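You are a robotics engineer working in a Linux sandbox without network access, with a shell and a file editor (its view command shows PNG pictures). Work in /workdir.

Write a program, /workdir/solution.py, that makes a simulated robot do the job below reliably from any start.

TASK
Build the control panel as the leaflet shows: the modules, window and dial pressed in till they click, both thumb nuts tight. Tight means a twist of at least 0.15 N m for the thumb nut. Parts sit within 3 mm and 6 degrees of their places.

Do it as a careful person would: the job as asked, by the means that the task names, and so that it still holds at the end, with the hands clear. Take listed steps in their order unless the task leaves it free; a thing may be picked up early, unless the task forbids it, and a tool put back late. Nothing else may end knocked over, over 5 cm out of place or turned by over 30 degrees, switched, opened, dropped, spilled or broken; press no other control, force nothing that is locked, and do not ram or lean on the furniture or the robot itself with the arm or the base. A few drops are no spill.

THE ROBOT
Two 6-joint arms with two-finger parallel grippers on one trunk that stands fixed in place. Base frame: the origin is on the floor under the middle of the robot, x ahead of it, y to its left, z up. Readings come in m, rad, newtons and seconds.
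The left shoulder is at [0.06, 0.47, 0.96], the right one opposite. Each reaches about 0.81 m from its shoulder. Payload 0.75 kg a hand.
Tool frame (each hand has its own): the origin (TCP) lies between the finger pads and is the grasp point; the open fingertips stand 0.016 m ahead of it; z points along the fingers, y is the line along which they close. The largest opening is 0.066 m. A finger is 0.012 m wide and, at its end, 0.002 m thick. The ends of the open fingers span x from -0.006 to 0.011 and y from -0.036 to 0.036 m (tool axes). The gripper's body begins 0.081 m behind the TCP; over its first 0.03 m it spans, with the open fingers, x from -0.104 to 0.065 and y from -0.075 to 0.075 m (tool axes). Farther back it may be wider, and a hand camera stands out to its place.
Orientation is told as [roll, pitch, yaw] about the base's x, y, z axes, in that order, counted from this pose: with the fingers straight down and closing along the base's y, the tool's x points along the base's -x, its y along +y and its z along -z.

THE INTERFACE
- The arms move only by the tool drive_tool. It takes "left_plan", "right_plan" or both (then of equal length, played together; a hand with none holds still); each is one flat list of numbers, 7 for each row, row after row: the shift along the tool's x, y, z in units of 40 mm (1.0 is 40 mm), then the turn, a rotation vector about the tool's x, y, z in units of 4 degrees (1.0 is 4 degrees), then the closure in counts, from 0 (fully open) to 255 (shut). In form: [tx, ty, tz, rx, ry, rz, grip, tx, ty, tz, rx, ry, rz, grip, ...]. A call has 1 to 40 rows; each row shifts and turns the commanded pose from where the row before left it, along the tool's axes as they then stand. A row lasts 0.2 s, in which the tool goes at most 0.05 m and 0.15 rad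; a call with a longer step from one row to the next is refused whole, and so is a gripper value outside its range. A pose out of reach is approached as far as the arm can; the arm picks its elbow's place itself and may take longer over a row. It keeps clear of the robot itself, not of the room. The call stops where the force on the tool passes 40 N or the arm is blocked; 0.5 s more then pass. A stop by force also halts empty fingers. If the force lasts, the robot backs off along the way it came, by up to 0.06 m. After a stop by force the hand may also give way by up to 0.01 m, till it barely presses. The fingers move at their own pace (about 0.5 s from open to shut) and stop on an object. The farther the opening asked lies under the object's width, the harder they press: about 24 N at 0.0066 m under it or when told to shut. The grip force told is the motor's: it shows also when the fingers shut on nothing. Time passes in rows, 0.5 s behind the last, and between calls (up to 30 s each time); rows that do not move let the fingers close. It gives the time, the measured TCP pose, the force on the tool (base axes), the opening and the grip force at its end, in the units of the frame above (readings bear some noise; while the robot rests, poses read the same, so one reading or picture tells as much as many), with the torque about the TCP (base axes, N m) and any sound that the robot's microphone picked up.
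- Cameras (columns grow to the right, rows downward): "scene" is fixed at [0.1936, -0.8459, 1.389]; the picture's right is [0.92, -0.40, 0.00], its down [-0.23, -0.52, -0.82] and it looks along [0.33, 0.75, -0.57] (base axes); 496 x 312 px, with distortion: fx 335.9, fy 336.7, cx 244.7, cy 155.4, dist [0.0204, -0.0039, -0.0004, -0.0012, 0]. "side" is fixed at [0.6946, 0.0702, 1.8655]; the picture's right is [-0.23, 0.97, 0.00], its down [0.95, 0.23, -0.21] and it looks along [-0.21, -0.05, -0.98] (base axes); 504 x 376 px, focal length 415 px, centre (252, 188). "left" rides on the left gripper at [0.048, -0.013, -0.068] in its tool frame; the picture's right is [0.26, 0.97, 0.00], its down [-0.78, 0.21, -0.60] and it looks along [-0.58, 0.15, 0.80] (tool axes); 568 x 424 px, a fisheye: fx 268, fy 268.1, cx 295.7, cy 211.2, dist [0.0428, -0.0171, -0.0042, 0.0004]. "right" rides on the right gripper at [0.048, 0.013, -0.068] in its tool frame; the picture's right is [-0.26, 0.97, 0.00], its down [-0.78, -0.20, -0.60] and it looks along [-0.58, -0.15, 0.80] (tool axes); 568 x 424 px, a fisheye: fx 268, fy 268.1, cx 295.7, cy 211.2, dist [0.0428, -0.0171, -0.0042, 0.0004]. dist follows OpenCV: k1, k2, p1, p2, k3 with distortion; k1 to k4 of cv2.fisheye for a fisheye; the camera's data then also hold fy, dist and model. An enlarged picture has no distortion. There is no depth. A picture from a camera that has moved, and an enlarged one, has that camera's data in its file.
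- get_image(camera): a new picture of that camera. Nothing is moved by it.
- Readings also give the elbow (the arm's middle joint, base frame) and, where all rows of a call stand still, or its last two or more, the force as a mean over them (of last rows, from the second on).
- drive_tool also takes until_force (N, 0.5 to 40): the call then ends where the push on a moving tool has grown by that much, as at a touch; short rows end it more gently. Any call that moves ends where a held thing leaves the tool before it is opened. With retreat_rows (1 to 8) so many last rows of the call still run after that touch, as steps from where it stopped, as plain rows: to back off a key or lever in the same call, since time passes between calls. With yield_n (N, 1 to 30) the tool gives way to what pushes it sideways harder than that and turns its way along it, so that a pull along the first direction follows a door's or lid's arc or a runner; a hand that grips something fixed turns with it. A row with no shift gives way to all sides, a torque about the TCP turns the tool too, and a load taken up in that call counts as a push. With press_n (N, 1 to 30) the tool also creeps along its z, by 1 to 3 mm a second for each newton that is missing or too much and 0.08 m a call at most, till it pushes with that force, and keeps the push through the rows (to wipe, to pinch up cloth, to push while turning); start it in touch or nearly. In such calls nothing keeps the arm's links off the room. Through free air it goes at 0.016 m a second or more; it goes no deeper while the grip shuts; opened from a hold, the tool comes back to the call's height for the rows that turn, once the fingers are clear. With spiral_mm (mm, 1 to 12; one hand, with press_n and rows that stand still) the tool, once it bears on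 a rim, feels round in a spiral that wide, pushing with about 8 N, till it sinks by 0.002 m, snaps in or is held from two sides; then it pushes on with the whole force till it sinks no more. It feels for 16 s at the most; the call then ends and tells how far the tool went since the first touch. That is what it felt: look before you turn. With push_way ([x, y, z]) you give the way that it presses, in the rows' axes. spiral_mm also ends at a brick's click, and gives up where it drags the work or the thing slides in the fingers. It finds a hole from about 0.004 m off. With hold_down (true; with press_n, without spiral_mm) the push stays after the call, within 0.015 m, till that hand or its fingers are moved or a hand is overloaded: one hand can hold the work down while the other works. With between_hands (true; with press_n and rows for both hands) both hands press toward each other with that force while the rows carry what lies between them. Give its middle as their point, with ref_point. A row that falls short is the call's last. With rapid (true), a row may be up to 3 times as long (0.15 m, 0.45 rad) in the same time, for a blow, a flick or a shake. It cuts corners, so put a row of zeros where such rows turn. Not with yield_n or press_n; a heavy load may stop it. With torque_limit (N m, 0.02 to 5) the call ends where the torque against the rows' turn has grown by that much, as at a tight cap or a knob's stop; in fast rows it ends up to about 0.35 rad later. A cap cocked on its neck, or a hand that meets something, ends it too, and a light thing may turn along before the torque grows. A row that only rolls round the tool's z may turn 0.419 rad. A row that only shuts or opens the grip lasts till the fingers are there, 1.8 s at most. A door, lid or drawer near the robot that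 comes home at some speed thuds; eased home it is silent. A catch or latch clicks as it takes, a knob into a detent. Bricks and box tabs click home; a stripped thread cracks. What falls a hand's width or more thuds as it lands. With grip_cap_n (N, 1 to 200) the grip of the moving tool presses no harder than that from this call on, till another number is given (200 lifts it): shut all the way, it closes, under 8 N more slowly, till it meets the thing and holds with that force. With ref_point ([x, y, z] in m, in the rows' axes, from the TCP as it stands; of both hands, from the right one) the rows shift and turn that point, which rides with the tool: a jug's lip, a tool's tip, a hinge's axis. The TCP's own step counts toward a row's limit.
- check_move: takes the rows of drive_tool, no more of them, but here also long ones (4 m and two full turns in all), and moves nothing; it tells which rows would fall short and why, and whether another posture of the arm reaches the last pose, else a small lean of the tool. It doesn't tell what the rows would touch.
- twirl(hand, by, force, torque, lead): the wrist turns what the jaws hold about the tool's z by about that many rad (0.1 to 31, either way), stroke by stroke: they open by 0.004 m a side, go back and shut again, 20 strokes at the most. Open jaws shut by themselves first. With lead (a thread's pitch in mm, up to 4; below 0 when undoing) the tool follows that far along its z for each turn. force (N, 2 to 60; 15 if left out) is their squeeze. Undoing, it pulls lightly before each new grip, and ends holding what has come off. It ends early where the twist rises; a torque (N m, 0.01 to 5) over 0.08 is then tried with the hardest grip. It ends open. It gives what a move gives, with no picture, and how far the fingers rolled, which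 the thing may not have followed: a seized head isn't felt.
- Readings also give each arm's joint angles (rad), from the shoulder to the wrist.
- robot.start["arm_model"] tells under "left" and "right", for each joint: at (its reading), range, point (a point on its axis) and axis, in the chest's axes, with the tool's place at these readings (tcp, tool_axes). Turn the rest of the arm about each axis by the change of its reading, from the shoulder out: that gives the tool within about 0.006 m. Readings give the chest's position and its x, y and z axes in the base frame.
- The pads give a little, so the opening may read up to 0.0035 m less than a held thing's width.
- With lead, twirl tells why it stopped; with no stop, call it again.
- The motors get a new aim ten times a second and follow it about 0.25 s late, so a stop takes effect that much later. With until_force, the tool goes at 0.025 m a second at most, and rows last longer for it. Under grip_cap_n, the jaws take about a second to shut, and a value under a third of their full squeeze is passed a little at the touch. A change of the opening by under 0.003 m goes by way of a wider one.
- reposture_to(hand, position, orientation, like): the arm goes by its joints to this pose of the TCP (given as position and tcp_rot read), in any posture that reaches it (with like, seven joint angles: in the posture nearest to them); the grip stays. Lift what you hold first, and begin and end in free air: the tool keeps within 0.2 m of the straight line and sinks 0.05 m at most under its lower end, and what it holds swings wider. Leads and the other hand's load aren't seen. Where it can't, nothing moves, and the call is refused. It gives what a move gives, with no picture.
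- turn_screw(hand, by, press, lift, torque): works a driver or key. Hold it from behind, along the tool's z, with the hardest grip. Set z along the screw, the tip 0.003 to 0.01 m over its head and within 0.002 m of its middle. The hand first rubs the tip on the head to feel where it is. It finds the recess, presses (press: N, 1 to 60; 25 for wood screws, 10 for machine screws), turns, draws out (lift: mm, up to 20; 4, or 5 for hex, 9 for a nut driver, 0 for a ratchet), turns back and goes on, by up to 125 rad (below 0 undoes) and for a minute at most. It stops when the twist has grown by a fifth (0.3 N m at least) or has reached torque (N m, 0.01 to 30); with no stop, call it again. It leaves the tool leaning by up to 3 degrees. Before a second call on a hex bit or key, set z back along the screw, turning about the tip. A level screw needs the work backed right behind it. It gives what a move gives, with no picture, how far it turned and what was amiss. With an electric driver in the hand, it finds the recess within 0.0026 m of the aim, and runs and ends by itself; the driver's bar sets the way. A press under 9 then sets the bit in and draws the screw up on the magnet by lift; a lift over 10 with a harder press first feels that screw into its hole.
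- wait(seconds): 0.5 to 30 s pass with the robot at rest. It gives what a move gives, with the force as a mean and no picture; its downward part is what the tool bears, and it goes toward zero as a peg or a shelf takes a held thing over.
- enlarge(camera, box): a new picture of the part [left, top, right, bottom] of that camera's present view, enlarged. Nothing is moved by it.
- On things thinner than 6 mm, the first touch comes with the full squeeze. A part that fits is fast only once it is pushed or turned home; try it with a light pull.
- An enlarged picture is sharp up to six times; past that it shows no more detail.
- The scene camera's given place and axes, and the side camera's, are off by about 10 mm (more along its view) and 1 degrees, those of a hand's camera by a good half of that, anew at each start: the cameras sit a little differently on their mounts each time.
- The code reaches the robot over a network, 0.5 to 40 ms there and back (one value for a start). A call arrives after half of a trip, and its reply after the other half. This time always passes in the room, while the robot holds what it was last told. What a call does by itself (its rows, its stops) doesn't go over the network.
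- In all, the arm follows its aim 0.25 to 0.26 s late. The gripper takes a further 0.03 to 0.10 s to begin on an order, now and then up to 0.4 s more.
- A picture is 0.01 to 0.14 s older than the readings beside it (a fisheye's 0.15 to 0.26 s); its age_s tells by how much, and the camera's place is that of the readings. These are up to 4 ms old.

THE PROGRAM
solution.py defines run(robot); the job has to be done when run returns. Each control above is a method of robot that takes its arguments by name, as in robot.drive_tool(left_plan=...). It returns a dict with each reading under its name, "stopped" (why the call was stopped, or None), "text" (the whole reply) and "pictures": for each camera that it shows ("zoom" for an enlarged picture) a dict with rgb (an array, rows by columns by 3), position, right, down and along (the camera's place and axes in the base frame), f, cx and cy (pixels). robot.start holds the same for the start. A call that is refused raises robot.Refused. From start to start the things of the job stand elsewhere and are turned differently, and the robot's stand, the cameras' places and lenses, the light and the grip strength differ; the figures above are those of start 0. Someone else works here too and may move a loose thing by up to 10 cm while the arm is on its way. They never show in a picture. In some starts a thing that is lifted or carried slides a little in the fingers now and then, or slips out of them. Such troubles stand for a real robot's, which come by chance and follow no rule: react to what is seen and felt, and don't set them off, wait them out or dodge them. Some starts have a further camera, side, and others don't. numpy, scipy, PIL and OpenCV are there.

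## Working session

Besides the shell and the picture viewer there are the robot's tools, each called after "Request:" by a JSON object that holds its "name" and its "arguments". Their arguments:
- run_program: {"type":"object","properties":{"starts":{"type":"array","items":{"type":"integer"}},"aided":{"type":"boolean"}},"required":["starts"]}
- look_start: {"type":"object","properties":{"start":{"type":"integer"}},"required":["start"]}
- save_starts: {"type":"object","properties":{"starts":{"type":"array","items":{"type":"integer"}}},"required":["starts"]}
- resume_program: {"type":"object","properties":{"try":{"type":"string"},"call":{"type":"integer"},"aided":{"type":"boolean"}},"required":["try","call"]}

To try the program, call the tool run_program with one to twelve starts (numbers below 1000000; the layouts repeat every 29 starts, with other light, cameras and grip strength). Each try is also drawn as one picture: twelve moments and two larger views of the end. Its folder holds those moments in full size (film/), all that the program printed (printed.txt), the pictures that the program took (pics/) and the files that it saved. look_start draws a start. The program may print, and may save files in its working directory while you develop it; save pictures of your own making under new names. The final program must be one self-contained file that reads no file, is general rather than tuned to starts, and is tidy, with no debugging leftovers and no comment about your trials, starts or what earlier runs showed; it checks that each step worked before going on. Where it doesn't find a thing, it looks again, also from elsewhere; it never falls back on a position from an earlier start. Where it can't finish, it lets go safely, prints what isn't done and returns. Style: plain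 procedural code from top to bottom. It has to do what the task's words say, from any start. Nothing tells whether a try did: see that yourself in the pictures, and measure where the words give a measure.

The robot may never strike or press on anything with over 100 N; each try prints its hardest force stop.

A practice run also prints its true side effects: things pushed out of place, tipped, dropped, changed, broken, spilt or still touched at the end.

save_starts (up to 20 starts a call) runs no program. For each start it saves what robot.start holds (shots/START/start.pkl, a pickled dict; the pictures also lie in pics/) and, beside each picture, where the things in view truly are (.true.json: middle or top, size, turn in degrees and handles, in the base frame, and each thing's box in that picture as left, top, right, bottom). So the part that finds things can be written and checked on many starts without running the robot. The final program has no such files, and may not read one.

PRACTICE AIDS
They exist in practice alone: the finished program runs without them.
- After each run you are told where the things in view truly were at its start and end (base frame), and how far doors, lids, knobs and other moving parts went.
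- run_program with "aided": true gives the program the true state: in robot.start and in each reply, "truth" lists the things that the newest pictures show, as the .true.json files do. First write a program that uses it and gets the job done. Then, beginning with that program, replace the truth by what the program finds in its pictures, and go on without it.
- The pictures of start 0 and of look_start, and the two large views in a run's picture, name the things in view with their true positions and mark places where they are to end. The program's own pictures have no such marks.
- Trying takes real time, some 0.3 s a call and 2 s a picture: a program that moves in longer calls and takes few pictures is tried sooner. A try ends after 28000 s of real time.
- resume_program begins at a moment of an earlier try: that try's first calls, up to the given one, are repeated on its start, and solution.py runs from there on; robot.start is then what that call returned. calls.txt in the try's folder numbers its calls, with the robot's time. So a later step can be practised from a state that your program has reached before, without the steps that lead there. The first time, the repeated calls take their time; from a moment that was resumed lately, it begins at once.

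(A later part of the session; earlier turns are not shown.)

Request:
{"name": "run_program", "arguments": {"starts": [337,349,351,353,355,358,362,365,370,371,373,374]}}

```text
start 337: the program ran to its end; ended at 1735 s after 1311 calls; force stops 0; side effects: none; picture: runs/051_start337/film.png
truly, at the start (base frame, m): panel housing middle [0.517, -0.022, 0.771], turned -88.0 degrees; circuit board middle [0.382, -0.021, 0.767], turned -88.0 degrees; grey push button middle [0.31, 0.277, 0.764], turned -44.0 degrees; grey push button middle [0.526, 0.395, 0.764], turned -93.0 degrees; grey push button middle [0.336, 0.415, 0.764], turned -151.0 degrees; grey push button middle [0.458, 0.157, 0.764], turned -78.0 degrees; green push button middle [0.344, 0.378, 0.764], turned -105.0 degrees; red push button middle [0.588, 0.087, 0.764], turned -12.0 degrees; light ring middle [0.588, 0.212, 0.754], turned 20.0 degrees; fascia middle [0.603, -0.411, 0.762], turned 94.0 degrees; display module middle [0.344, 0.221, 0.758], turned 33.0 degrees; selector switch middle [0.626, 0.271, 0.767], turned 151.0 degrees; relay middle [0.466, 0.255, 0.757], turned 113.0 degrees; relay middle [0.506, 0.214, 0.757], turned 153.0 degrees; coding plug middle [0.307, 0.009, 0.757], turned 124.0 degrees; buzzer middle [0.572, 0.292, 0.756], turned -57.0 degrees
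truly, at the end (base frame, m): panel housing middle [0.475, -0.054, 0.771], turned -89.0 degrees; circuit board middle [0.474, -0.054, 0.766], turned -89.0 degrees; grey push button middle [0.449, -0.059, 0.774], turned -89.0 degrees; grey push button middle [0.45, -0.087, 0.774], turned -165.0 degrees; grey push button middle [0.45, -0.115, 0.774], turned 151.0 degrees; grey push button middle [0.448, -0.031, 0.774], turned -122.0 degrees; green push button middle [0.451, -0.149, 0.774], turned -152.0 degrees; red push button middle [0.498, -0.154, 0.774], turned -77.0 degrees; light ring middle [0.472, 0.031, 0.776], turned 122.0 degrees; fascia middle [0.474, -0.054, 0.775], turned -88.0 degrees; display module middle [0.495, -0.085, 0.768], turned -89.0 degrees; selector switch middle [0.472, 0.031, 0.777], turned 91.0 degrees; relay middle [0.444, 0.067, 0.767], turned 91.0 degrees; relay middle [0.498, 0.069, 0.767], turned 91.0 degrees; coding plug middle [0.449, -0.179, 0.767], turned 91.0 degrees; buzzer middle [0.444, -0.001, 0.766], turned 56.0 degrees
The control panel is built.

start 349: the program ran to its end; ended at 2153 s after 1674 calls; force stops 0; side effects: none; picture: runs/051_start349/film.png
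truly, at the start (base frame, m): panel housing middle [0.584, -0.002, 0.771], turned 89.0 degrees; circuit board middle [0.422, -0.03, 0.767], turned -90.0 degrees; grey push button middle [0.61, 0.194, 0.764], turned 119.0 degrees; grey push button middle [0.369, 0.274, 0.764], turned -46.0 degrees; grey push button middle [0.417, 0.253, 0.764], turned 50.0 degrees; grey push button middle [0.674, 0.267, 0.764], turned -35.0 degrees; green push button middle [0.667, 0.33, 0.764], turned -112.0 degrees; red push button middle [0.339, 0.113, 0.764], turned -12.0 degrees; light ring middle [0.618, 0.306, 0.754], turned -3.0 degrees; fascia middle [0.595, -0.362, 0.755], turned -90.0 degrees; display module middle [0.588, 0.398, 0.758], turned 93.0 degrees; selector switch middle [0.474, 0.469, 0.758], turned -33.0 degrees; relay middle [0.497, 0.1, 0.757], turned -96.0 degrees; relay middle [0.398, 0.404, 0.757], turned -155.0 degrees; coding plug middle [0.487, 0.141, 0.757], turned 66.0 degrees; buzzer middle [0.475, 0.403, 0.756], turned -10.0 degrees
truly, at the end (base frame, m): panel housing middle [0.516, -0.115, 0.771], turned 79.0 degrees; circuit board middle [0.517, -0.115, 0.766], turned 79.0 degrees; grey push button middle [0.536, -0.143, 0.774], turned 107.0 degrees; grey push button middle [0.553, -0.061, 0.774], turned -1.0 degrees; grey push button middle [0.541, -0.116, 0.774], turned -5.0 degrees; grey push button middle [0.547, -0.088, 0.774], turned 5.0 degrees; green push button middle [0.559, -0.027, 0.774], turned -67.0 degrees; red push button middle [0.514, -0.013, 0.774], turned 159.0 degrees; light ring middle [0.5, -0.198, 0.776], turned -150.0 degrees; fascia middle [0.517, -0.115, 0.775], turned 79.0 degrees; display module middle [0.503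, -0.08, 0.768], turned 79.0 degrees; selector switch middle [0.5, -0.198, 0.777], turned -101.0 degrees; relay middle [0.467, -0.23, 0.767], turned 79.0 degrees; relay middle [0.52, -0.24, 0.767], turned 79.0 degrees; coding plug middle [0.568, 0.001, 0.767], turned 78.0 degrees; buzzer middle [0.535, -0.174, 0.766], turned -92.0 degrees
The control panel is built.

start 351: the program ran to its end; ended at 1377 s after 1088 calls; force stops 0; side effects: none; picture: runs/051_start351/film.png
truly, at the start (base frame, m): panel housing middle [0.527, 0.202, 0.771], turned -90.0 degrees; circuit board middle [0.392, 0.206, 0.767], turned -90.0 degrees; grey push button middle [0.313, 0.589, 0.764], turned -159.0 degrees; grey push button middle [0.306, 0.548, 0.764], turned -28.0 degrees; grey push button middle [0.31, 0.372, 0.764], turned 176.0 degrees; grey push button middle [0.55, 0.624, 0.764], turned -59.0 degrees; green push button middle [0.606, 0.376, 0.764], turned -121.0 degrees; red push button middle [0.334, 0.509, 0.764], turned -179.0 degrees; light ring middle [0.575, 0.539, 0.754], turned -87.0 degrees; fascia middle [0.494, -0.046, 0.764], turned 0.0 degrees; display module middle [0.429, 0.621, 0.758], turned 82.0 degrees; selector switch middle [0.398, 0.525, 0.767], turned 101.0 degrees; relay middle [0.617, 0.201, 0.757], turned 49.0 degrees; relay middle [0.545, 0.435, 0.757], turned -136.0 degrees; coding plug middle [0.454, 0.402, 0.757], turned 165.0 degrees; buzzer middle [0.311, 0.416, 0.756], turned 149.0 degrees
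truly, at the end (base frame, m): panel housing middle [0.506, 0.231, 0.771], turned -100.0 degrees; circuit board middle [0.506, 0.232, 0.766], turned -100.0 degrees; grey push button middle [0.472, 0.177, 0.774], turned 78.0 degrees; grey push button middle [0.481, 0.232, 0.774], turned -141.0 degrees; grey push button middle [0.487, 0.26, 0.774], turned -139.0 degrees; grey push button middle [0.476, 0.205, 0.774], turned -159.0 degrees; green push button middle [0.465, 0.143, 0.774], turned 95.0 degrees; red push button middle [0.51, 0.129, 0.774], turned 1.0 degrees; light ring middle [0.521, 0.315, 0.776], turned -89.0 degrees; fascia middle [0.506, 0.231, 0.775], turned -100.0 degrees; display module middle [0.521, 0.197, 0.768], turned -100.0 degrees; selector switch middle [0.521, 0.315, 0.777], turned 80.0 degrees; relay middle [0.501, 0.356, 0.767], turned 79.0 degrees; relay middle [0.554, 0.347, 0.767], turned -100.0 degrees; coding plug middle [0.457, 0.114, 0.767], turned 80.0 degrees; buzzer middle [0.487, 0.29, 0.766], turned 175.0 degrees
The control panel is built.

start 353: the program ran to its end; ended at 1774 s after 1324 calls; force stops 0; side effects: none; picture: runs/051_start353/film.png
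truly, at the start (base frame, m): panel housing middle [0.503, -0.028, 0.771], turned -92.0 degrees; circuit board middle [0.385, -0.032, 0.767], turned 86.0 degrees; grey push button middle [0.528, 0.253, 0.764], turned -95.0 degrees; grey push button middle [0.354, 0.274, 0.764], turned -33.0 degrees; grey push button middle [0.637, 0.23, 0.764], turned -146.0 degrees; grey push button middle [0.582, -0.059, 0.764], turned 94.0 degrees; green push button middle [0.576, 0.245, 0.764], turned 113.0 degrees; red push button middle [0.33, 0.308, 0.764], turned 81.0 degrees; light ring middle [0.44, 0.164, 0.754], turned 179.0 degrees; fascia middle [0.46, -0.275, 0.764], turned -2.0 degrees; display module middle [0.452, 0.327, 0.758], turned 51.0 degrees; selector switch middle [0.394, 0.229, 0.767], turned -27.0 degrees; relay middle [0.446, 0.398, 0.757], turned 21.0 degrees; relay middle [0.491, 0.418, 0.757], turned 59.0 degrees; coding plug middle [0.399, 0.412, 0.757], turned 14.0 degrees; buzzer middle [0.356, 0.383, 0.756], turned 85.0 degrees
truly, at the end (base frame, m): panel housing middle [0.491, -0.043, 0.771], turned -88.0 degrees; circuit board middle [0.491, -0.042, 0.766], turned -88.0 degrees; grey push button middle [0.466, -0.047, 0.774], turned 76.0 degrees; grey push button middle [0.468, -0.104, 0.774], turned -32.0 degrees; grey push button middle [0.467, -0.075, 0.774], turned 146.0 degrees; grey push button middle [0.465, -0.019, 0.774], turned 103.0 degrees; green push button middle [0.47, -0.137, 0.774], turned 59.0 degrees; red push button middle [0.517, -0.141, 0.774], turned 39.0 degrees; light ring middle [0.488, 0.042, 0.776], turned -92.0 degrees; fascia middle [0.491, -0.043, 0.775], turned -88.0 degrees; display module middle [0.512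, -0.074, 0.768], turned -88.0 degrees; selector switch middle [0.488, 0.043, 0.777], turned 93.0 degrees; relay middle [0.513, 0.081, 0.767], turned 91.0 degrees; relay middle [0.459, 0.079, 0.767], turned 92.0 degrees; coding plug middle [0.468, -0.167, 0.767], turned -87.0 degrees; buzzer middle [0.46, 0.01, 0.766], turned 176.0 degrees
The control panel is built.

start 355: the program ran to its end; ended at 1707 s after 1355 calls; force stops 1, the hardest at 41 N; side effects: none; picture: runs/051_start355/film.png
truly, at the start (base frame, m): panel housing middle [0.541, -0.021, 0.771], turned -88.0 degrees; circuit board middle [0.406, -0.021, 0.767], turned -88.0 degrees; grey push button middle [0.627, 0.084, 0.764], turned -5.0 degrees; grey push button middle [0.501, 0.161, 0.764], turned -111.0 degrees; grey push button middle [0.542, 0.251, 0.764], turned -116.0 degrees; grey push button middle [0.353, 0.199, 0.764], turned -160.0 degrees; green push button middle [0.392, 0.15, 0.764], turned -98.0 degrees; red push button middle [0.483, 0.42, 0.764], turned -137.0 degrees; light ring middle [0.334, 0.294, 0.754], turned 94.0 degrees; fascia middle [0.514, -0.27, 0.764], turned 2.0 degrees; display module middle [0.442, 0.438, 0.756], turned 87.0 degrees; selector switch middle [0.627, 0.267, 0.767], turned -172.0 degrees; relay middle [0.376, 0.349, 0.757], turned 83.0 degrees; relay middle [0.453, 0.182, 0.757], turned 21.0 degrees; coding plug middle [0.629, 0.053, 0.757], turned 134.0 degrees; buzzer middle [0.56, 0.346, 0.756], turned -14.0 degrees
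truly, at the end (base frame, m): panel housing middle [0.507, -0.034, 0.771], turned -88.0 degrees; circuit board middle [0.508, -0.034, 0.766], turned -88.0 degrees; grey push button middle [0.482, -0.011, 0.774], turned -13.0 degrees; grey push button middle [0.483, -0.039, 0.774], turned -117.0 degrees; grey push button middle [0.484, -0.095, 0.774], turned -93.0 degrees; grey push button middle [0.483, -0.067, 0.774], turned -124.0 degrees; green push button middle [0.485, -0.129, 0.774], turned -98.0 degrees; red push button middle [0.532, -0.133, 0.774], turned 170.0 degrees; light ring middle [0.506, 0.051, 0.776], turned 174.0 degrees; fascia middle [0.508, -0.034, 0.775], turned -88.0 degrees; display module middle [0.528, -0.066, 0.768], turned -88.0 degrees; selector switch middle [0.505, 0.051, 0.777], turned -178.0 degrees; relay middle [0.477, 0.087, 0.767], turned 92.0 degrees; relay middle [0.531, 0.088, 0.767], turned 92.0 degrees; coding plug middle [0.483, -0.159, 0.767], turned 92.0 degrees; buzzer middle [0.477, 0.019, 0.766], turned 68.0 degrees
The control panel is built.

start 358: the program ran to its end; ended at 1585 s after 1234 calls; force stops 0; side effects: none; picture: runs/051_start358/film.png
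truly, at the start (base frame, m): panel housing middle [0.557, -0.035, 0.771], turned -90.0 degrees; circuit board middle [0.422, -0.03, 0.767], turned -90.0 degrees; grey push button middle [0.47, 0.32, 0.764], turned 127.0 degrees; grey push button middle [0.638, 0.109, 0.764], turned -119.0 degrees; grey push button middle [0.666, 0.276, 0.764], turned 16.0 degrees; grey push button middle [0.348, 0.286, 0.764], turned 142.0 degrees; green push button middle [0.466, 0.367, 0.764], turned 11.0 degrees; red push button middle [0.524, 0.33, 0.764], turned 89.0 degrees; light ring middle [0.472, 0.428, 0.75], turned 174.0 degrees; fascia middle [0.522, -0.283, 0.764], turned 0.0 degrees; display module middle [0.403, 0.176, 0.758], turned 119.0 degrees; selector switch middle [0.627, 0.34, 0.767], turned 8.0 degrees; relay middle [0.559, 0.4, 0.757], turned -167.0 degrees; relay middle [0.651, 0.204, 0.757], turned 58.0 degrees; coding plug middle [0.366, 0.345, 0.757], turned 77.0 degrees; buzzer middle [0.415, 0.429, 0.747], turned 0.0 degrees
truly, at the end (base frame, m): panel housing middle [0.53, -0.191, 0.771], turned -90.0 degrees; circuit board middle [0.53, -0.191, 0.766], turned -90.0 degrees; grey push button middle [0.505, -0.251, 0.774], turned 4.0 degrees; grey push button middle [0.505, -0.167, 0.774], turned -171.0 degrees; grey push button middle [0.505, -0.195, 0.774], turned -70.0 degrees; grey push button middle [0.505, -0.223, 0.774], turned 77.0 degrees; green push button middle [0.505, -0.285, 0.774], turned -82.0 degrees; red push button middle [0.552, -0.291, 0.774], turned 22.0 degrees; light ring middle [0.53, -0.106, 0.776], turned -174.0 degrees; fascia middle [0.53, -0.191, 0.775], turned -90.0 degrees; display module middle [0.55, -0.223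, 0.768], turned -90.0 degrees; selector switch middle [0.53, -0.106, 0.777], turned 0.0 degrees; relay middle [0.503, -0.069, 0.767], turned -90.0 degrees; relay middle [0.557, -0.069, 0.767], turned 89.0 degrees; coding plug middle [0.502, -0.315, 0.767], turned -89.0 degrees; buzzer middle [0.501, -0.137, 0.766], turned 5.0 degrees
The control panel is built.

start 362: the program ran to its end; ended at 2554 s after 1680 calls; force stops 0; side effects: none; picture: runs/051_start362/film.png
truly, at the start (base frame, m): panel housing middle [0.58, -0.028, 0.771], turned -91.0 degrees; circuit board middle [0.445, -0.022, 0.767], turned -91.0 degrees; grey push button middle [0.448, 0.212, 0.764], turned -47.0 degrees; grey push button middle [0.446, 0.256, 0.764], turned 42.0 degrees; grey push button middle [0.433, 0.299, 0.764], turned -43.0 degrees; grey push button middle [0.466, 0.152, 0.764], turned 5.0 degrees; green push button middle [0.461, 0.383, 0.764], turned 98.0 degrees; red push button middle [0.557, 0.388, 0.764], turned 103.0 degrees; light ring middle [0.684, 0.35, 0.754], turned 79.0 degrees; fascia middle [0.622, -0.39, 0.759], turned 94.0 degrees; display module middle [0.401, 0.167, 0.758], turned 169.0 degrees; selector switch middle [0.629, 0.413, 0.767], turned -142.0 degrees; relay middle [0.589, 0.216, 0.757], turned 93.0 degrees; relay middle [0.367, 0.303, 0.757], turned -122.0 degrees; coding plug middle [0.472, 0.418, 0.757], turned 74.0 degrees; buzzer middle [0.625, 0.315, 0.756], turned 143.0 degrees
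truly, at the end (base frame, m): panel housing middle [0.548, -0.05, 0.771], turned -97.0 degrees; circuit board middle [0.457, -0.281, 0.772], turned -84.0 degrees; grey push button middle [0.448, 0.212, 0.764], turned -47.0 degrees; grey push button middle [0.446, 0.256, 0.764], turned 42.0 degrees; grey push button middle [0.433, 0.299, 0.764], turned -43.0 degrees; grey push button middle [0.466, 0.152, 0.764], turned 5.0 degrees; green push button middle [0.461, 0.383, 0.764], turned 98.0 degrees; red push button middle [0.557, 0.388, 0.764], turned 103.0 degrees; light ring middle [0.684, 0.35, 0.754], turned 79.0 degrees; fascia middle [0.622, -0.39, 0.759], turned 94.0 degrees; display module middle [0.479, -0.311, 0.778], turned -84.0 degrees; selector switch middle [0.446, -0.197, 0.781], turned -84.0 degrees; relay middle [0.419, -0.046, 0.757], turned -39.0 degrees; relay middle [0.367, 0.303, 0.757], turned -122.0 degrees; coding plug middle [0.442, -0.408, 0.767], turned 97.0 degrees; buzzer middle [0.424, -0.23, 0.765], turned -26.0 degrees
Stopped: the relay can't be fitted. Not done: relay, relay, grey button, grey button, grey button, grey button, green button, red button, light ring, fascia, thumb nut, thumb nut, dial, window.

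start 365: the program ran to its end; ended at 1632 s after 1260 calls; force stops 0; side effects: none; picture: runs/051_start365/film.png
truly, at the start (base frame, m): panel housing middle [0.507, -0.185, 0.771], turned -90.0 degrees; circuit board middle [0.352, -0.184, 0.767], turned 95.0 degrees; grey push button middle [0.405, 0.219, 0.764], turned -172.0 degrees; grey push button middle [0.499, 0.261, 0.764], turned 16.0 degrees; grey push button middle [0.404, 0.059, 0.764], turned -15.0 degrees; grey push button middle [0.575, 0.073, 0.764], turned -69.0 degrees; green push button middle [0.285, 0.012, 0.764], turned -42.0 degrees; red push button middle [0.553, 0.278, 0.755], turned -19.0 degrees; light ring middle [0.512, 0.207, 0.754], turned -121.0 degrees; fascia middle [0.626, -0.536, 0.755], turned -119.0 degrees; display module middle [0.38, 0.007, 0.758], turned 15.0 degrees; selector switch middle [0.3, 0.206, 0.767], turned 124.0 degrees; relay middle [0.336, 0.126, 0.757], turned -44.0 degrees; relay middle [0.577, 0.155, 0.757], turned -98.0 degrees; coding plug middle [0.543, 0.001, 0.757], turned -49.0 degrees; buzzer middle [0.585, 0.197, 0.756], turned -119.0 degrees
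truly, at the end (base frame, m): panel housing middle [0.487, -0.229, 0.771], turned -86.0 degrees; circuit board middle [0.487, -0.229, 0.766], turned -85.0 degrees; grey push button middle [0.465, -0.263, 0.774], turned 116.0 degrees; grey push button middle [0.467, -0.292, 0.774], turned -80.0 degrees; grey push button middle [0.46, -0.207, 0.774], turned 141.0 degrees; grey push button middle [0.462, -0.235, 0.774], turned -139.0 degrees; green push button middle [0.47, -0.325, 0.774], turned -178.0 degrees; red push button middle [0.517, -0.328, 0.774], turned -98.0 degrees; light ring middle [0.481, -0.145, 0.776], turned -16.0 degrees; fascia middle [0.487, -0.23, 0.775], turned -86.0 degrees; display module middle [0.51, -0.26, 0.768], turned -85.0 degrees; selector switch middle [0.481, -0.145, 0.777], turned 5.0 degrees; relay middle [0.451, -0.11, 0.767], turned -86.0 degrees; relay middle [0.505, -0.106, 0.767], turned 95.0 degrees; coding plug middle [0.47, -0.355, 0.767], turned -85.0 degrees; buzzer middle [0.454, -0.178, 0.766], turned -177.0 degrees
The control panel is built.

start 370: the program ran to its end; ended at 1515 s after 1197 calls; force stops 0; side effects: none; picture: runs/051_start370/film.png
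truly, at the start (base frame, m): panel housing middle [0.496, -0.132, 0.771], turned -89.0 degrees; circuit board middle [0.361, -0.13, 0.767], turned -89.0 degrees; grey push button middle [0.355, 0.22, 0.764], turned -161.0 degrees; grey push button middle [0.388, 0.283, 0.764], turned 44.0 degrees; grey push button middle [0.502, 0.212, 0.764], turned 13.0 degrees; grey push button middle [0.324, 0.083, 0.764], turned -172.0 degrees; green push button middle [0.274, -0.046, 0.764], turned -143.0 degrees; red push button middle [0.577, -0.144, 0.764], turned 110.0 degrees; light ring middle [0.47, 0.284, 0.754], turned -117.0 degrees; fascia middle [0.467, -0.381, 0.764], turned 1.0 degrees; display module middle [0.55, 0.304, 0.758], turned -92.0 degrees; selector switch middle [0.338, 0.14, 0.767], turned 60.0 degrees; relay middle [0.441, 0.126, 0.757], turned -175.0 degrees; relay middle [0.375, 0.083, 0.757], turned 8.0 degrees; coding plug middle [0.273, 0.261, 0.757], turned 27.0 degrees; buzzer middle [0.56, 0.219, 0.756], turned -23.0 degrees
truly, at the end (base frame, m): panel housing middle [0.485, -0.248, 0.771], turned -89.0 degrees; circuit board middle [0.485, -0.248, 0.766], turned -89.0 degrees; grey push button middle [0.461, -0.28, 0.774], turned -127.0 degrees; grey push button middle [0.462, -0.309, 0.774], turned 74.0 degrees; grey push button middle [0.461, -0.253, 0.774], turned 31.0 degrees; grey push button middle [0.46, -0.225, 0.774], turned 164.0 degrees; green push button middle [0.462, -0.342, 0.774], turned -109.0 degrees; red push button middle [0.51, -0.347, 0.774], turned 75.0 degrees; light ring middle [0.484, -0.163, 0.776], turned -56.0 degrees; fascia middle [0.486, -0.247, 0.775], turned -89.0 degrees; display module middle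 [0.506, -0.28, 0.768], turned -89.0 degrees; selector switch middle [0.483, -0.163, 0.777], turned 1.0 degrees; relay middle [0.51, -0.125, 0.767], turned 91.0 degrees; relay middle [0.456, -0.127, 0.767], turned -89.0 degrees; coding plug middle [0.46, -0.373, 0.767], turned -89.0 degrees; buzzer middle [0.455, -0.195, 0.766], turned 30.0 degrees
The control panel is built.

start 371: the program ran to its end; ended at 1734 s after 1377 calls; force stops 0; side effects: none; picture: runs/051_start371/film.png
truly, at the start (base frame, m): panel housing middle [0.569, -0.044, 0.771], turned -91.0 degrees; circuit board middle [0.434, -0.037, 0.767], turned -91.0 degrees; grey push button middle [0.476, 0.146, 0.764], turned -42.0 degrees; grey push button middle [0.477, 0.273, 0.764], turned -135.0 degrees; grey push button middle [0.368, 0.281, 0.764], turned -95.0 degrees; grey push button middle [0.395, 0.223, 0.764], turned -120.0 degrees; green push button middle [0.649, 0.067, 0.764], turned -44.0 degrees; red push button middle [0.407, 0.371, 0.764], turned -128.0 degrees; light ring middle [0.525, 0.359, 0.754], turned 102.0 degrees; fascia middle [0.531, -0.292, 0.764], turned -1.0 degrees; display module middle [0.393, 0.162, 0.758], turned 173.0 degrees; selector switch middle [0.619, 0.414, 0.765], turned 147.0 degrees; relay middle [0.654, 0.228, 0.757], turned 126.0 degrees; relay middle [0.523, 0.309, 0.757], turned 144.0 degrees; coding plug middle [0.465, 0.306, 0.757], turned -50.0 degrees; buzzer middle [0.617, 0.355, 0.756], turned 121.0 degrees
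truly, at the end (base frame, m): panel housing middle [0.523, -0.287, 0.771], turned -87.0 degrees; circuit board middle [0.522, -0.287, 0.766], turned -87.0 degrees; grey push button middle [0.496, -0.264, 0.774], turned -107.0 degrees; grey push button middle [0.499, -0.32, 0.774], turned 105.0 degrees; grey push button middle [0.501, -0.348, 0.774], turned -123.0 degrees; grey push button middle [0.498, -0.293, 0.774], turned -162.0 degrees; green push button middle [0.503, -0.382, 0.774], turned -160.0 degrees; red push button middle [0.55, -0.386, 0.774], turned 170.0 degrees; light ring middle [0.518, -0.202, 0.776], turned 16.0 degrees; fascia middle [0.523, -0.286, 0.775], turned -87.0 degrees; display module middle [0.544, -0.318, 0.768], turned -87.0 degrees; selector switch middle [0.518, -0.202, 0.777], turned 3.0 degrees; relay middle [0.542, -0.164, 0.767], turned 93.0 degrees; relay middle [0.489, -0.167, 0.767], turned 92.0 degrees; coding plug middle [0.501, -0.412, 0.767], turned -87.0 degrees; buzzer middle [0.49, -0.235, 0.766], turned -74.0 degrees
The control panel is built.

start 373: the program ran to its end; ended at 1793 s after 1377 calls; force stops 0; side effects: none; picture: runs/051_start373/film.png
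truly, at the start (base frame, m): panel housing middle [0.54, 0.017, 0.771], turned -86.0 degrees; circuit board middle [0.405, 0.013, 0.767], turned -86.0 degrees; grey push button middle [0.597, 0.262, 0.764], turned 166.0 degrees; grey push button middle [0.309, 0.165, 0.764], turned 151.0 degrees; grey push button middle [0.608, 0.179, 0.764], turned 130.0 degrees; grey push button middle [0.317, 0.341, 0.764], turned 163.0 degrees; green push button middle [0.62, 0.063, 0.764], turned -116.0 degrees; red push button middle [0.559, 0.196, 0.764], turned -146.0 degrees; light ring middle [0.443, 0.442, 0.754], turned 17.0 degrees; fascia middle [0.704, -0.33, 0.761], turned -136.0 degrees; display module middle [0.402, 0.384, 0.758], turned 10.0 degrees; selector switch middle [0.377, 0.311, 0.767], turned 12.0 degrees; relay middle [0.397, 0.213, 0.757], turned -161.0 degrees; relay middle [0.401, 0.48, 0.747], turned -1.0 degrees; coding plug middle [0.322, 0.203, 0.757], turned 177.0 degrees; buzzer middle [0.515, 0.362, 0.756], turned 12.0 degrees
truly, at the end (base frame, m): panel housing middle [0.508, 0.0, 0.771], turned -86.0 degrees; circuit board middle [0.509, 0.0, 0.766], turned -86.0 degrees; grey push button middle [0.486, -0.034, 0.774], turned 125.0 degrees; grey push button middle [0.484, -0.006, 0.774], turned 73.0 degrees; grey push button middle [0.482, 0.022, 0.774], turned 81.0 degrees; grey push button middle [0.487, -0.062, 0.774], turned 83.0 degrees; green push button middle [0.49, -0.096, 0.774], turned -140.0 degrees; red push button middle [0.538, -0.099, 0.774], turned 165.0 degrees; light ring middle [0.502, 0.085, 0.776], turned -65.0 degrees; fascia middle [0.509, 0.0, 0.775], turned -86.0 degrees; display module middle [0.531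, -0.03, 0.768], turned -86.0 degrees; selector switch middle [0.503, 0.085, 0.777], turned -86.0 degrees; relay middle [0.527, 0.124, 0.767], turned -86.0 degrees; relay middle [0.473, 0.12, 0.767], turned -86.0 degrees; coding plug middle [0.489, -0.126, 0.767], turned 94.0 degrees; buzzer middle [0.476, 0.052, 0.766], turned 103.0 degrees
The control panel is built.

start 374: the program ran to its end; ended at 1641 s after 1275 calls; force stops 0; side effects: none; picture: runs/051_start374/film.png
truly, at the start (base frame, m): panel housing middle [0.482, -0.069, 0.771], turned -91.0 degrees; circuit board middle [0.347, -0.061, 0.767], turned -91.0 degrees; grey push button middle [0.278, 0.273, 0.764], turned 124.0 degrees; grey push button middle [0.474, 0.222, 0.764], turned 146.0 degrees; grey push button middle [0.456, 0.38, 0.764], turned -148.0 degrees; grey push button middle [0.508, 0.206, 0.764], turned 44.0 degrees; green push button middle [0.285, 0.322, 0.764], turned -10.0 degrees; red push button middle [0.276, 0.156, 0.764], turned 124.0 degrees; light ring middle [0.363, 0.348, 0.754], turned 90.0 degrees; fascia middle [0.541, -0.467, 0.758], turned 86.0 degrees; display module middle [0.539, 0.332, 0.758], turned -93.0 degrees; selector switch middle [0.269, 0.03, 0.767], turned 91.0 degrees; relay middle [0.429, 0.122, 0.757], turned -90.0 degrees; relay middle [0.391, 0.132, 0.757], turned 33.0 degrees; coding plug middle [0.349, 0.285, 0.757], turned -154.0 degrees; buzzer middle [0.585, 0.239, 0.756], turned 146.0 degrees
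truly, at the end (base frame, m): panel housing middle [0.468, -0.048, 0.771], turned -91.0 degrees; circuit board middle [0.468, -0.048, 0.766], turned -91.0 degrees; grey push button middle [0.442, -0.079, 0.774], turned 36.0 degrees; grey push button middle [0.443, -0.051, 0.774], turned 71.0 degrees; grey push button middle [0.442, -0.107, 0.774], turned 88.0 degrees; grey push button middle [0.444, -0.023, 0.774], turned -4.0 degrees; green push button middle [0.441, -0.141, 0.774], turned -86.0 degrees; red push button middle [0.488, -0.148, 0.774], turned 77.0 degrees; light ring middle [0.47, 0.038, 0.776], turned -1.0 degrees; fascia middle [0.469, -0.047, 0.775], turned -91.0 degrees; display module middle [0.487, -0.08, 0.768], turned -91.0 degrees; selector switch middle [0.47, 0.037, 0.777], turned 89.0 degrees; relay middle [0.497, 0.074, 0.767], turned -91.0 degrees; relay middle [0.443, 0.075, 0.767], turned 89.0 degrees; coding plug middle [0.437, -0.171, 0.767], turned 89.0 degrees; buzzer middle [0.44, 0.007, 0.766], turned 59.0 degrees
The control panel is built.
```

View /workdir/runs/051_start362/film.png

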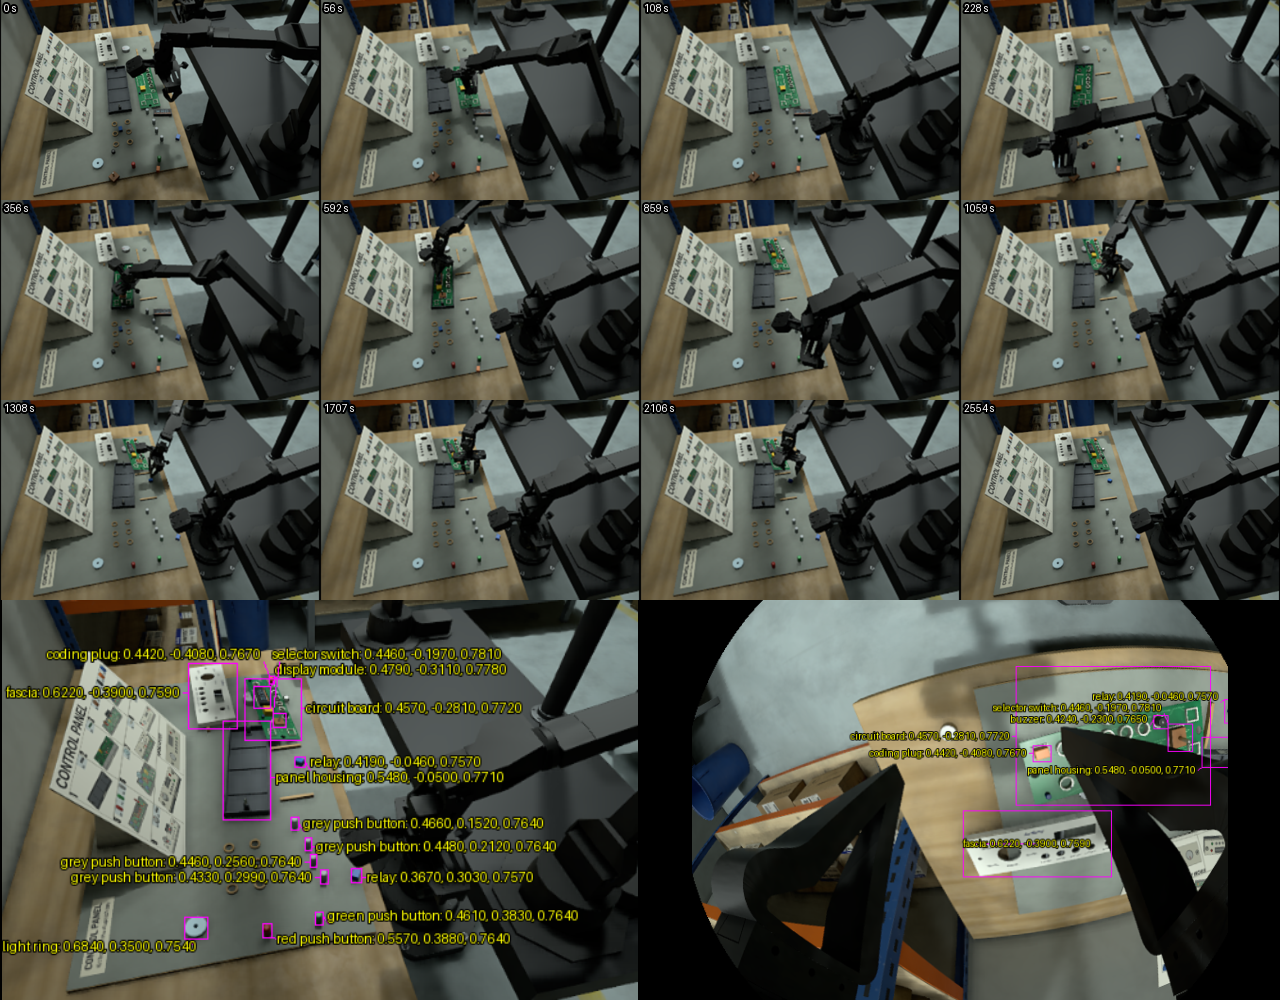

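```bash
cd /workdir; cat dev/tr.py; cat dev/mt.py; ls runs/051_start362/pics | head -8; ls runs/051_start362/pics | wc -l; head -5 runs/051_start362/calls.txt; grep -v "s drive_tool$\|s enlarge$\|reposture_to$" runs/051_start355/calls.txt | head
```

```text
# replay of a TIDY run from its pictures: from tr import *; bench=replay(RUN,START) (needs save_starts); view_at(bench,n)
import sys; sys.path.insert(0,'/workdir/dev')
from rp import *
import os
ST={}
_look=G['look']
def _set(arm,n):
    p=an.pic(ST['run'],n); tool=p['T']@inverse(arm['mount'])
    w=carry(tool,-.2*Z)-arm['shoulder']; q=np.array([np.arctan2(w[1],w[0])*arm['axes'][0][2],.5,1.1,0,1.5,0.]); 
    q[5]=min(np.arange(-3,3,.3),key=lambda a:np.linalg.norm(difference(tool,chain(arm,np.r_[q[:5],a])[0])[3:]))
    for _ in range(4): q=solve(arm,tool,q)
    arm['angles']=q; arm['gap']=FULL_GAP*(1-arm['grip']/255); arm['robot']=types.SimpleNamespace(enlarge=lambda **k:{'pictures':{'zoom':p}})
    return np.linalg.norm(difference(tool,chain(arm,q)[0]))
def _fake(arm,points,margin=0.):
    _set(arm,ST['ns'].pop(0)); return _look(arm,points,margin)
def replay(r,s):
    ST['run']=(r,s); ST['all']=sorted(int(os.path.basename(f).split('_')[0]) for f in glob.glob(rundir((r,s))+'/pics/*zoom.png')); ST['ns']=list(ST['all'])
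    f='/workdir/tmp/replay_%d_%d.pkl'%(r,s)
    if os.path.exists(f):
        b=pickle.load(open(f,'rb')); b['things']=[dict(KINDS[t['name']],**t) for t in b['things']]; return b
    for k in ('move','park','travel'): G[k]=lambda *a,**k:None
    G['look']=_fake
    robot=types.SimpleNamespace(start=pickle.load(open('/workdir/shots/%d/start.pkl'%s,'rb')))
    arms=[make_arm(robot,n) for n in('right','left')]; b=take_stock(arms,calibrate_arms(arms))
    pickle.dump(dict(b,arms=[dict(a,robot=None) for a in arms],things=[{k:v for k,v in t.items() if k not in KINDS[t['name']]} for t in b['things']]),open(f,'wb')); return b
def view_at(b,n,name=None):
    p=an.pic(ST['run'],n); v=make_view(p,p['T']); t=on_level(v,np.array([v['free'].shape[::-1]])/2,.749)[0]
    arm=b['arms'][int(t[1]>0) if name is None else int(name=='left')]; arm['grip']=0; _set(arm,n); v=_look(arm,t,.1); v['target']=on_level(v,np.array([v['free'].shape[::-1]])/2,.749)[0]; v['n']=n; return v
import sys,cv2,numpy as np
d='/workdir/runs/%03d_start%s/pics/'%(int(sys.argv[1]),sys.argv[2]); ims=[]; import os; S=int(os.environ.get("S",170))
for n in sys.argv[3:]:
    im=cv2.imread(d+'%03d_zoom.png'%int(n)); k=S/max(im.shape[:2]); im=cv2.resize(im,(int(im.shape[1]*k),int(im.shape[0]*k)),interpolation=cv2.INTER_AREA); im=(255*(im/255)**.7).astype(np.uint8)
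    cv2.putText(im,n,(2,12),0,.45,(0,255,255),1); ims.append(np.pad(im,((0,S-im.shape[0]),(0,S-im.shape[1]),(0,0))))
c=min(len(ims),1400//S); ims+=[ims[0]*0]*(-len(ims)%c); cv2.imwrite('/workdir/tmp/a.png',np.vstack([np.hstack(ims[i:i+c]) for i in range(0,len(ims),c)]))
000_left.json
000_left.png
000_right.json
000_right.png
000_scene.json
000_scene.png
000_side.json
000_side.png
672
1 0.8 s reposture_to
2 2.5 s drive_tool
3 3.2 s reposture_to
4 6.2 s drive_tool
5 9.6 s drive_tool
```

```bash
cd /workdir; L=$(awk '$4=="enlarge" && $2>480 && $2<870 {printf "%s ", $1}' runs/051_start362/calls.txt); echo $L; S=170 python3 dev/mt.py 51 362 $L
```

```text
288 291 294 297 300 305 308 309 326 327 330 348 351 357 360 368 371 376 379 380 392 395 400 403 411 415 426 434 437 438 457 458 461 469 476 479 480 491 494 497 500 503 506 509 512 515 519 522 525 528 531 534 537 540[ WARN:0@0.008] global loadsave.cpp:275 findDecoder imread_('/workdir/runs/051_start362/pics/288_zoom.png'): can't open/read file: check file path/integrity
Traceback (most recent call last):
  File "/workdir/dev/mt.py", line 4, in <module>
    im=cv2.imread(d+'%03d_zoom.png'%int(n)); k=S/max(im.shape[:2]); im=cv2.resize(im,(int(im.shape[1]*k),int(im.shape[0]*k)),interpolation=cv2.INTER_AREA); im=(255*(im/255)**.7).astype(np.uint8)
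                                                     ^^^^^^^^
AttributeError: 'NoneType' object has no attribute 'shape'
```

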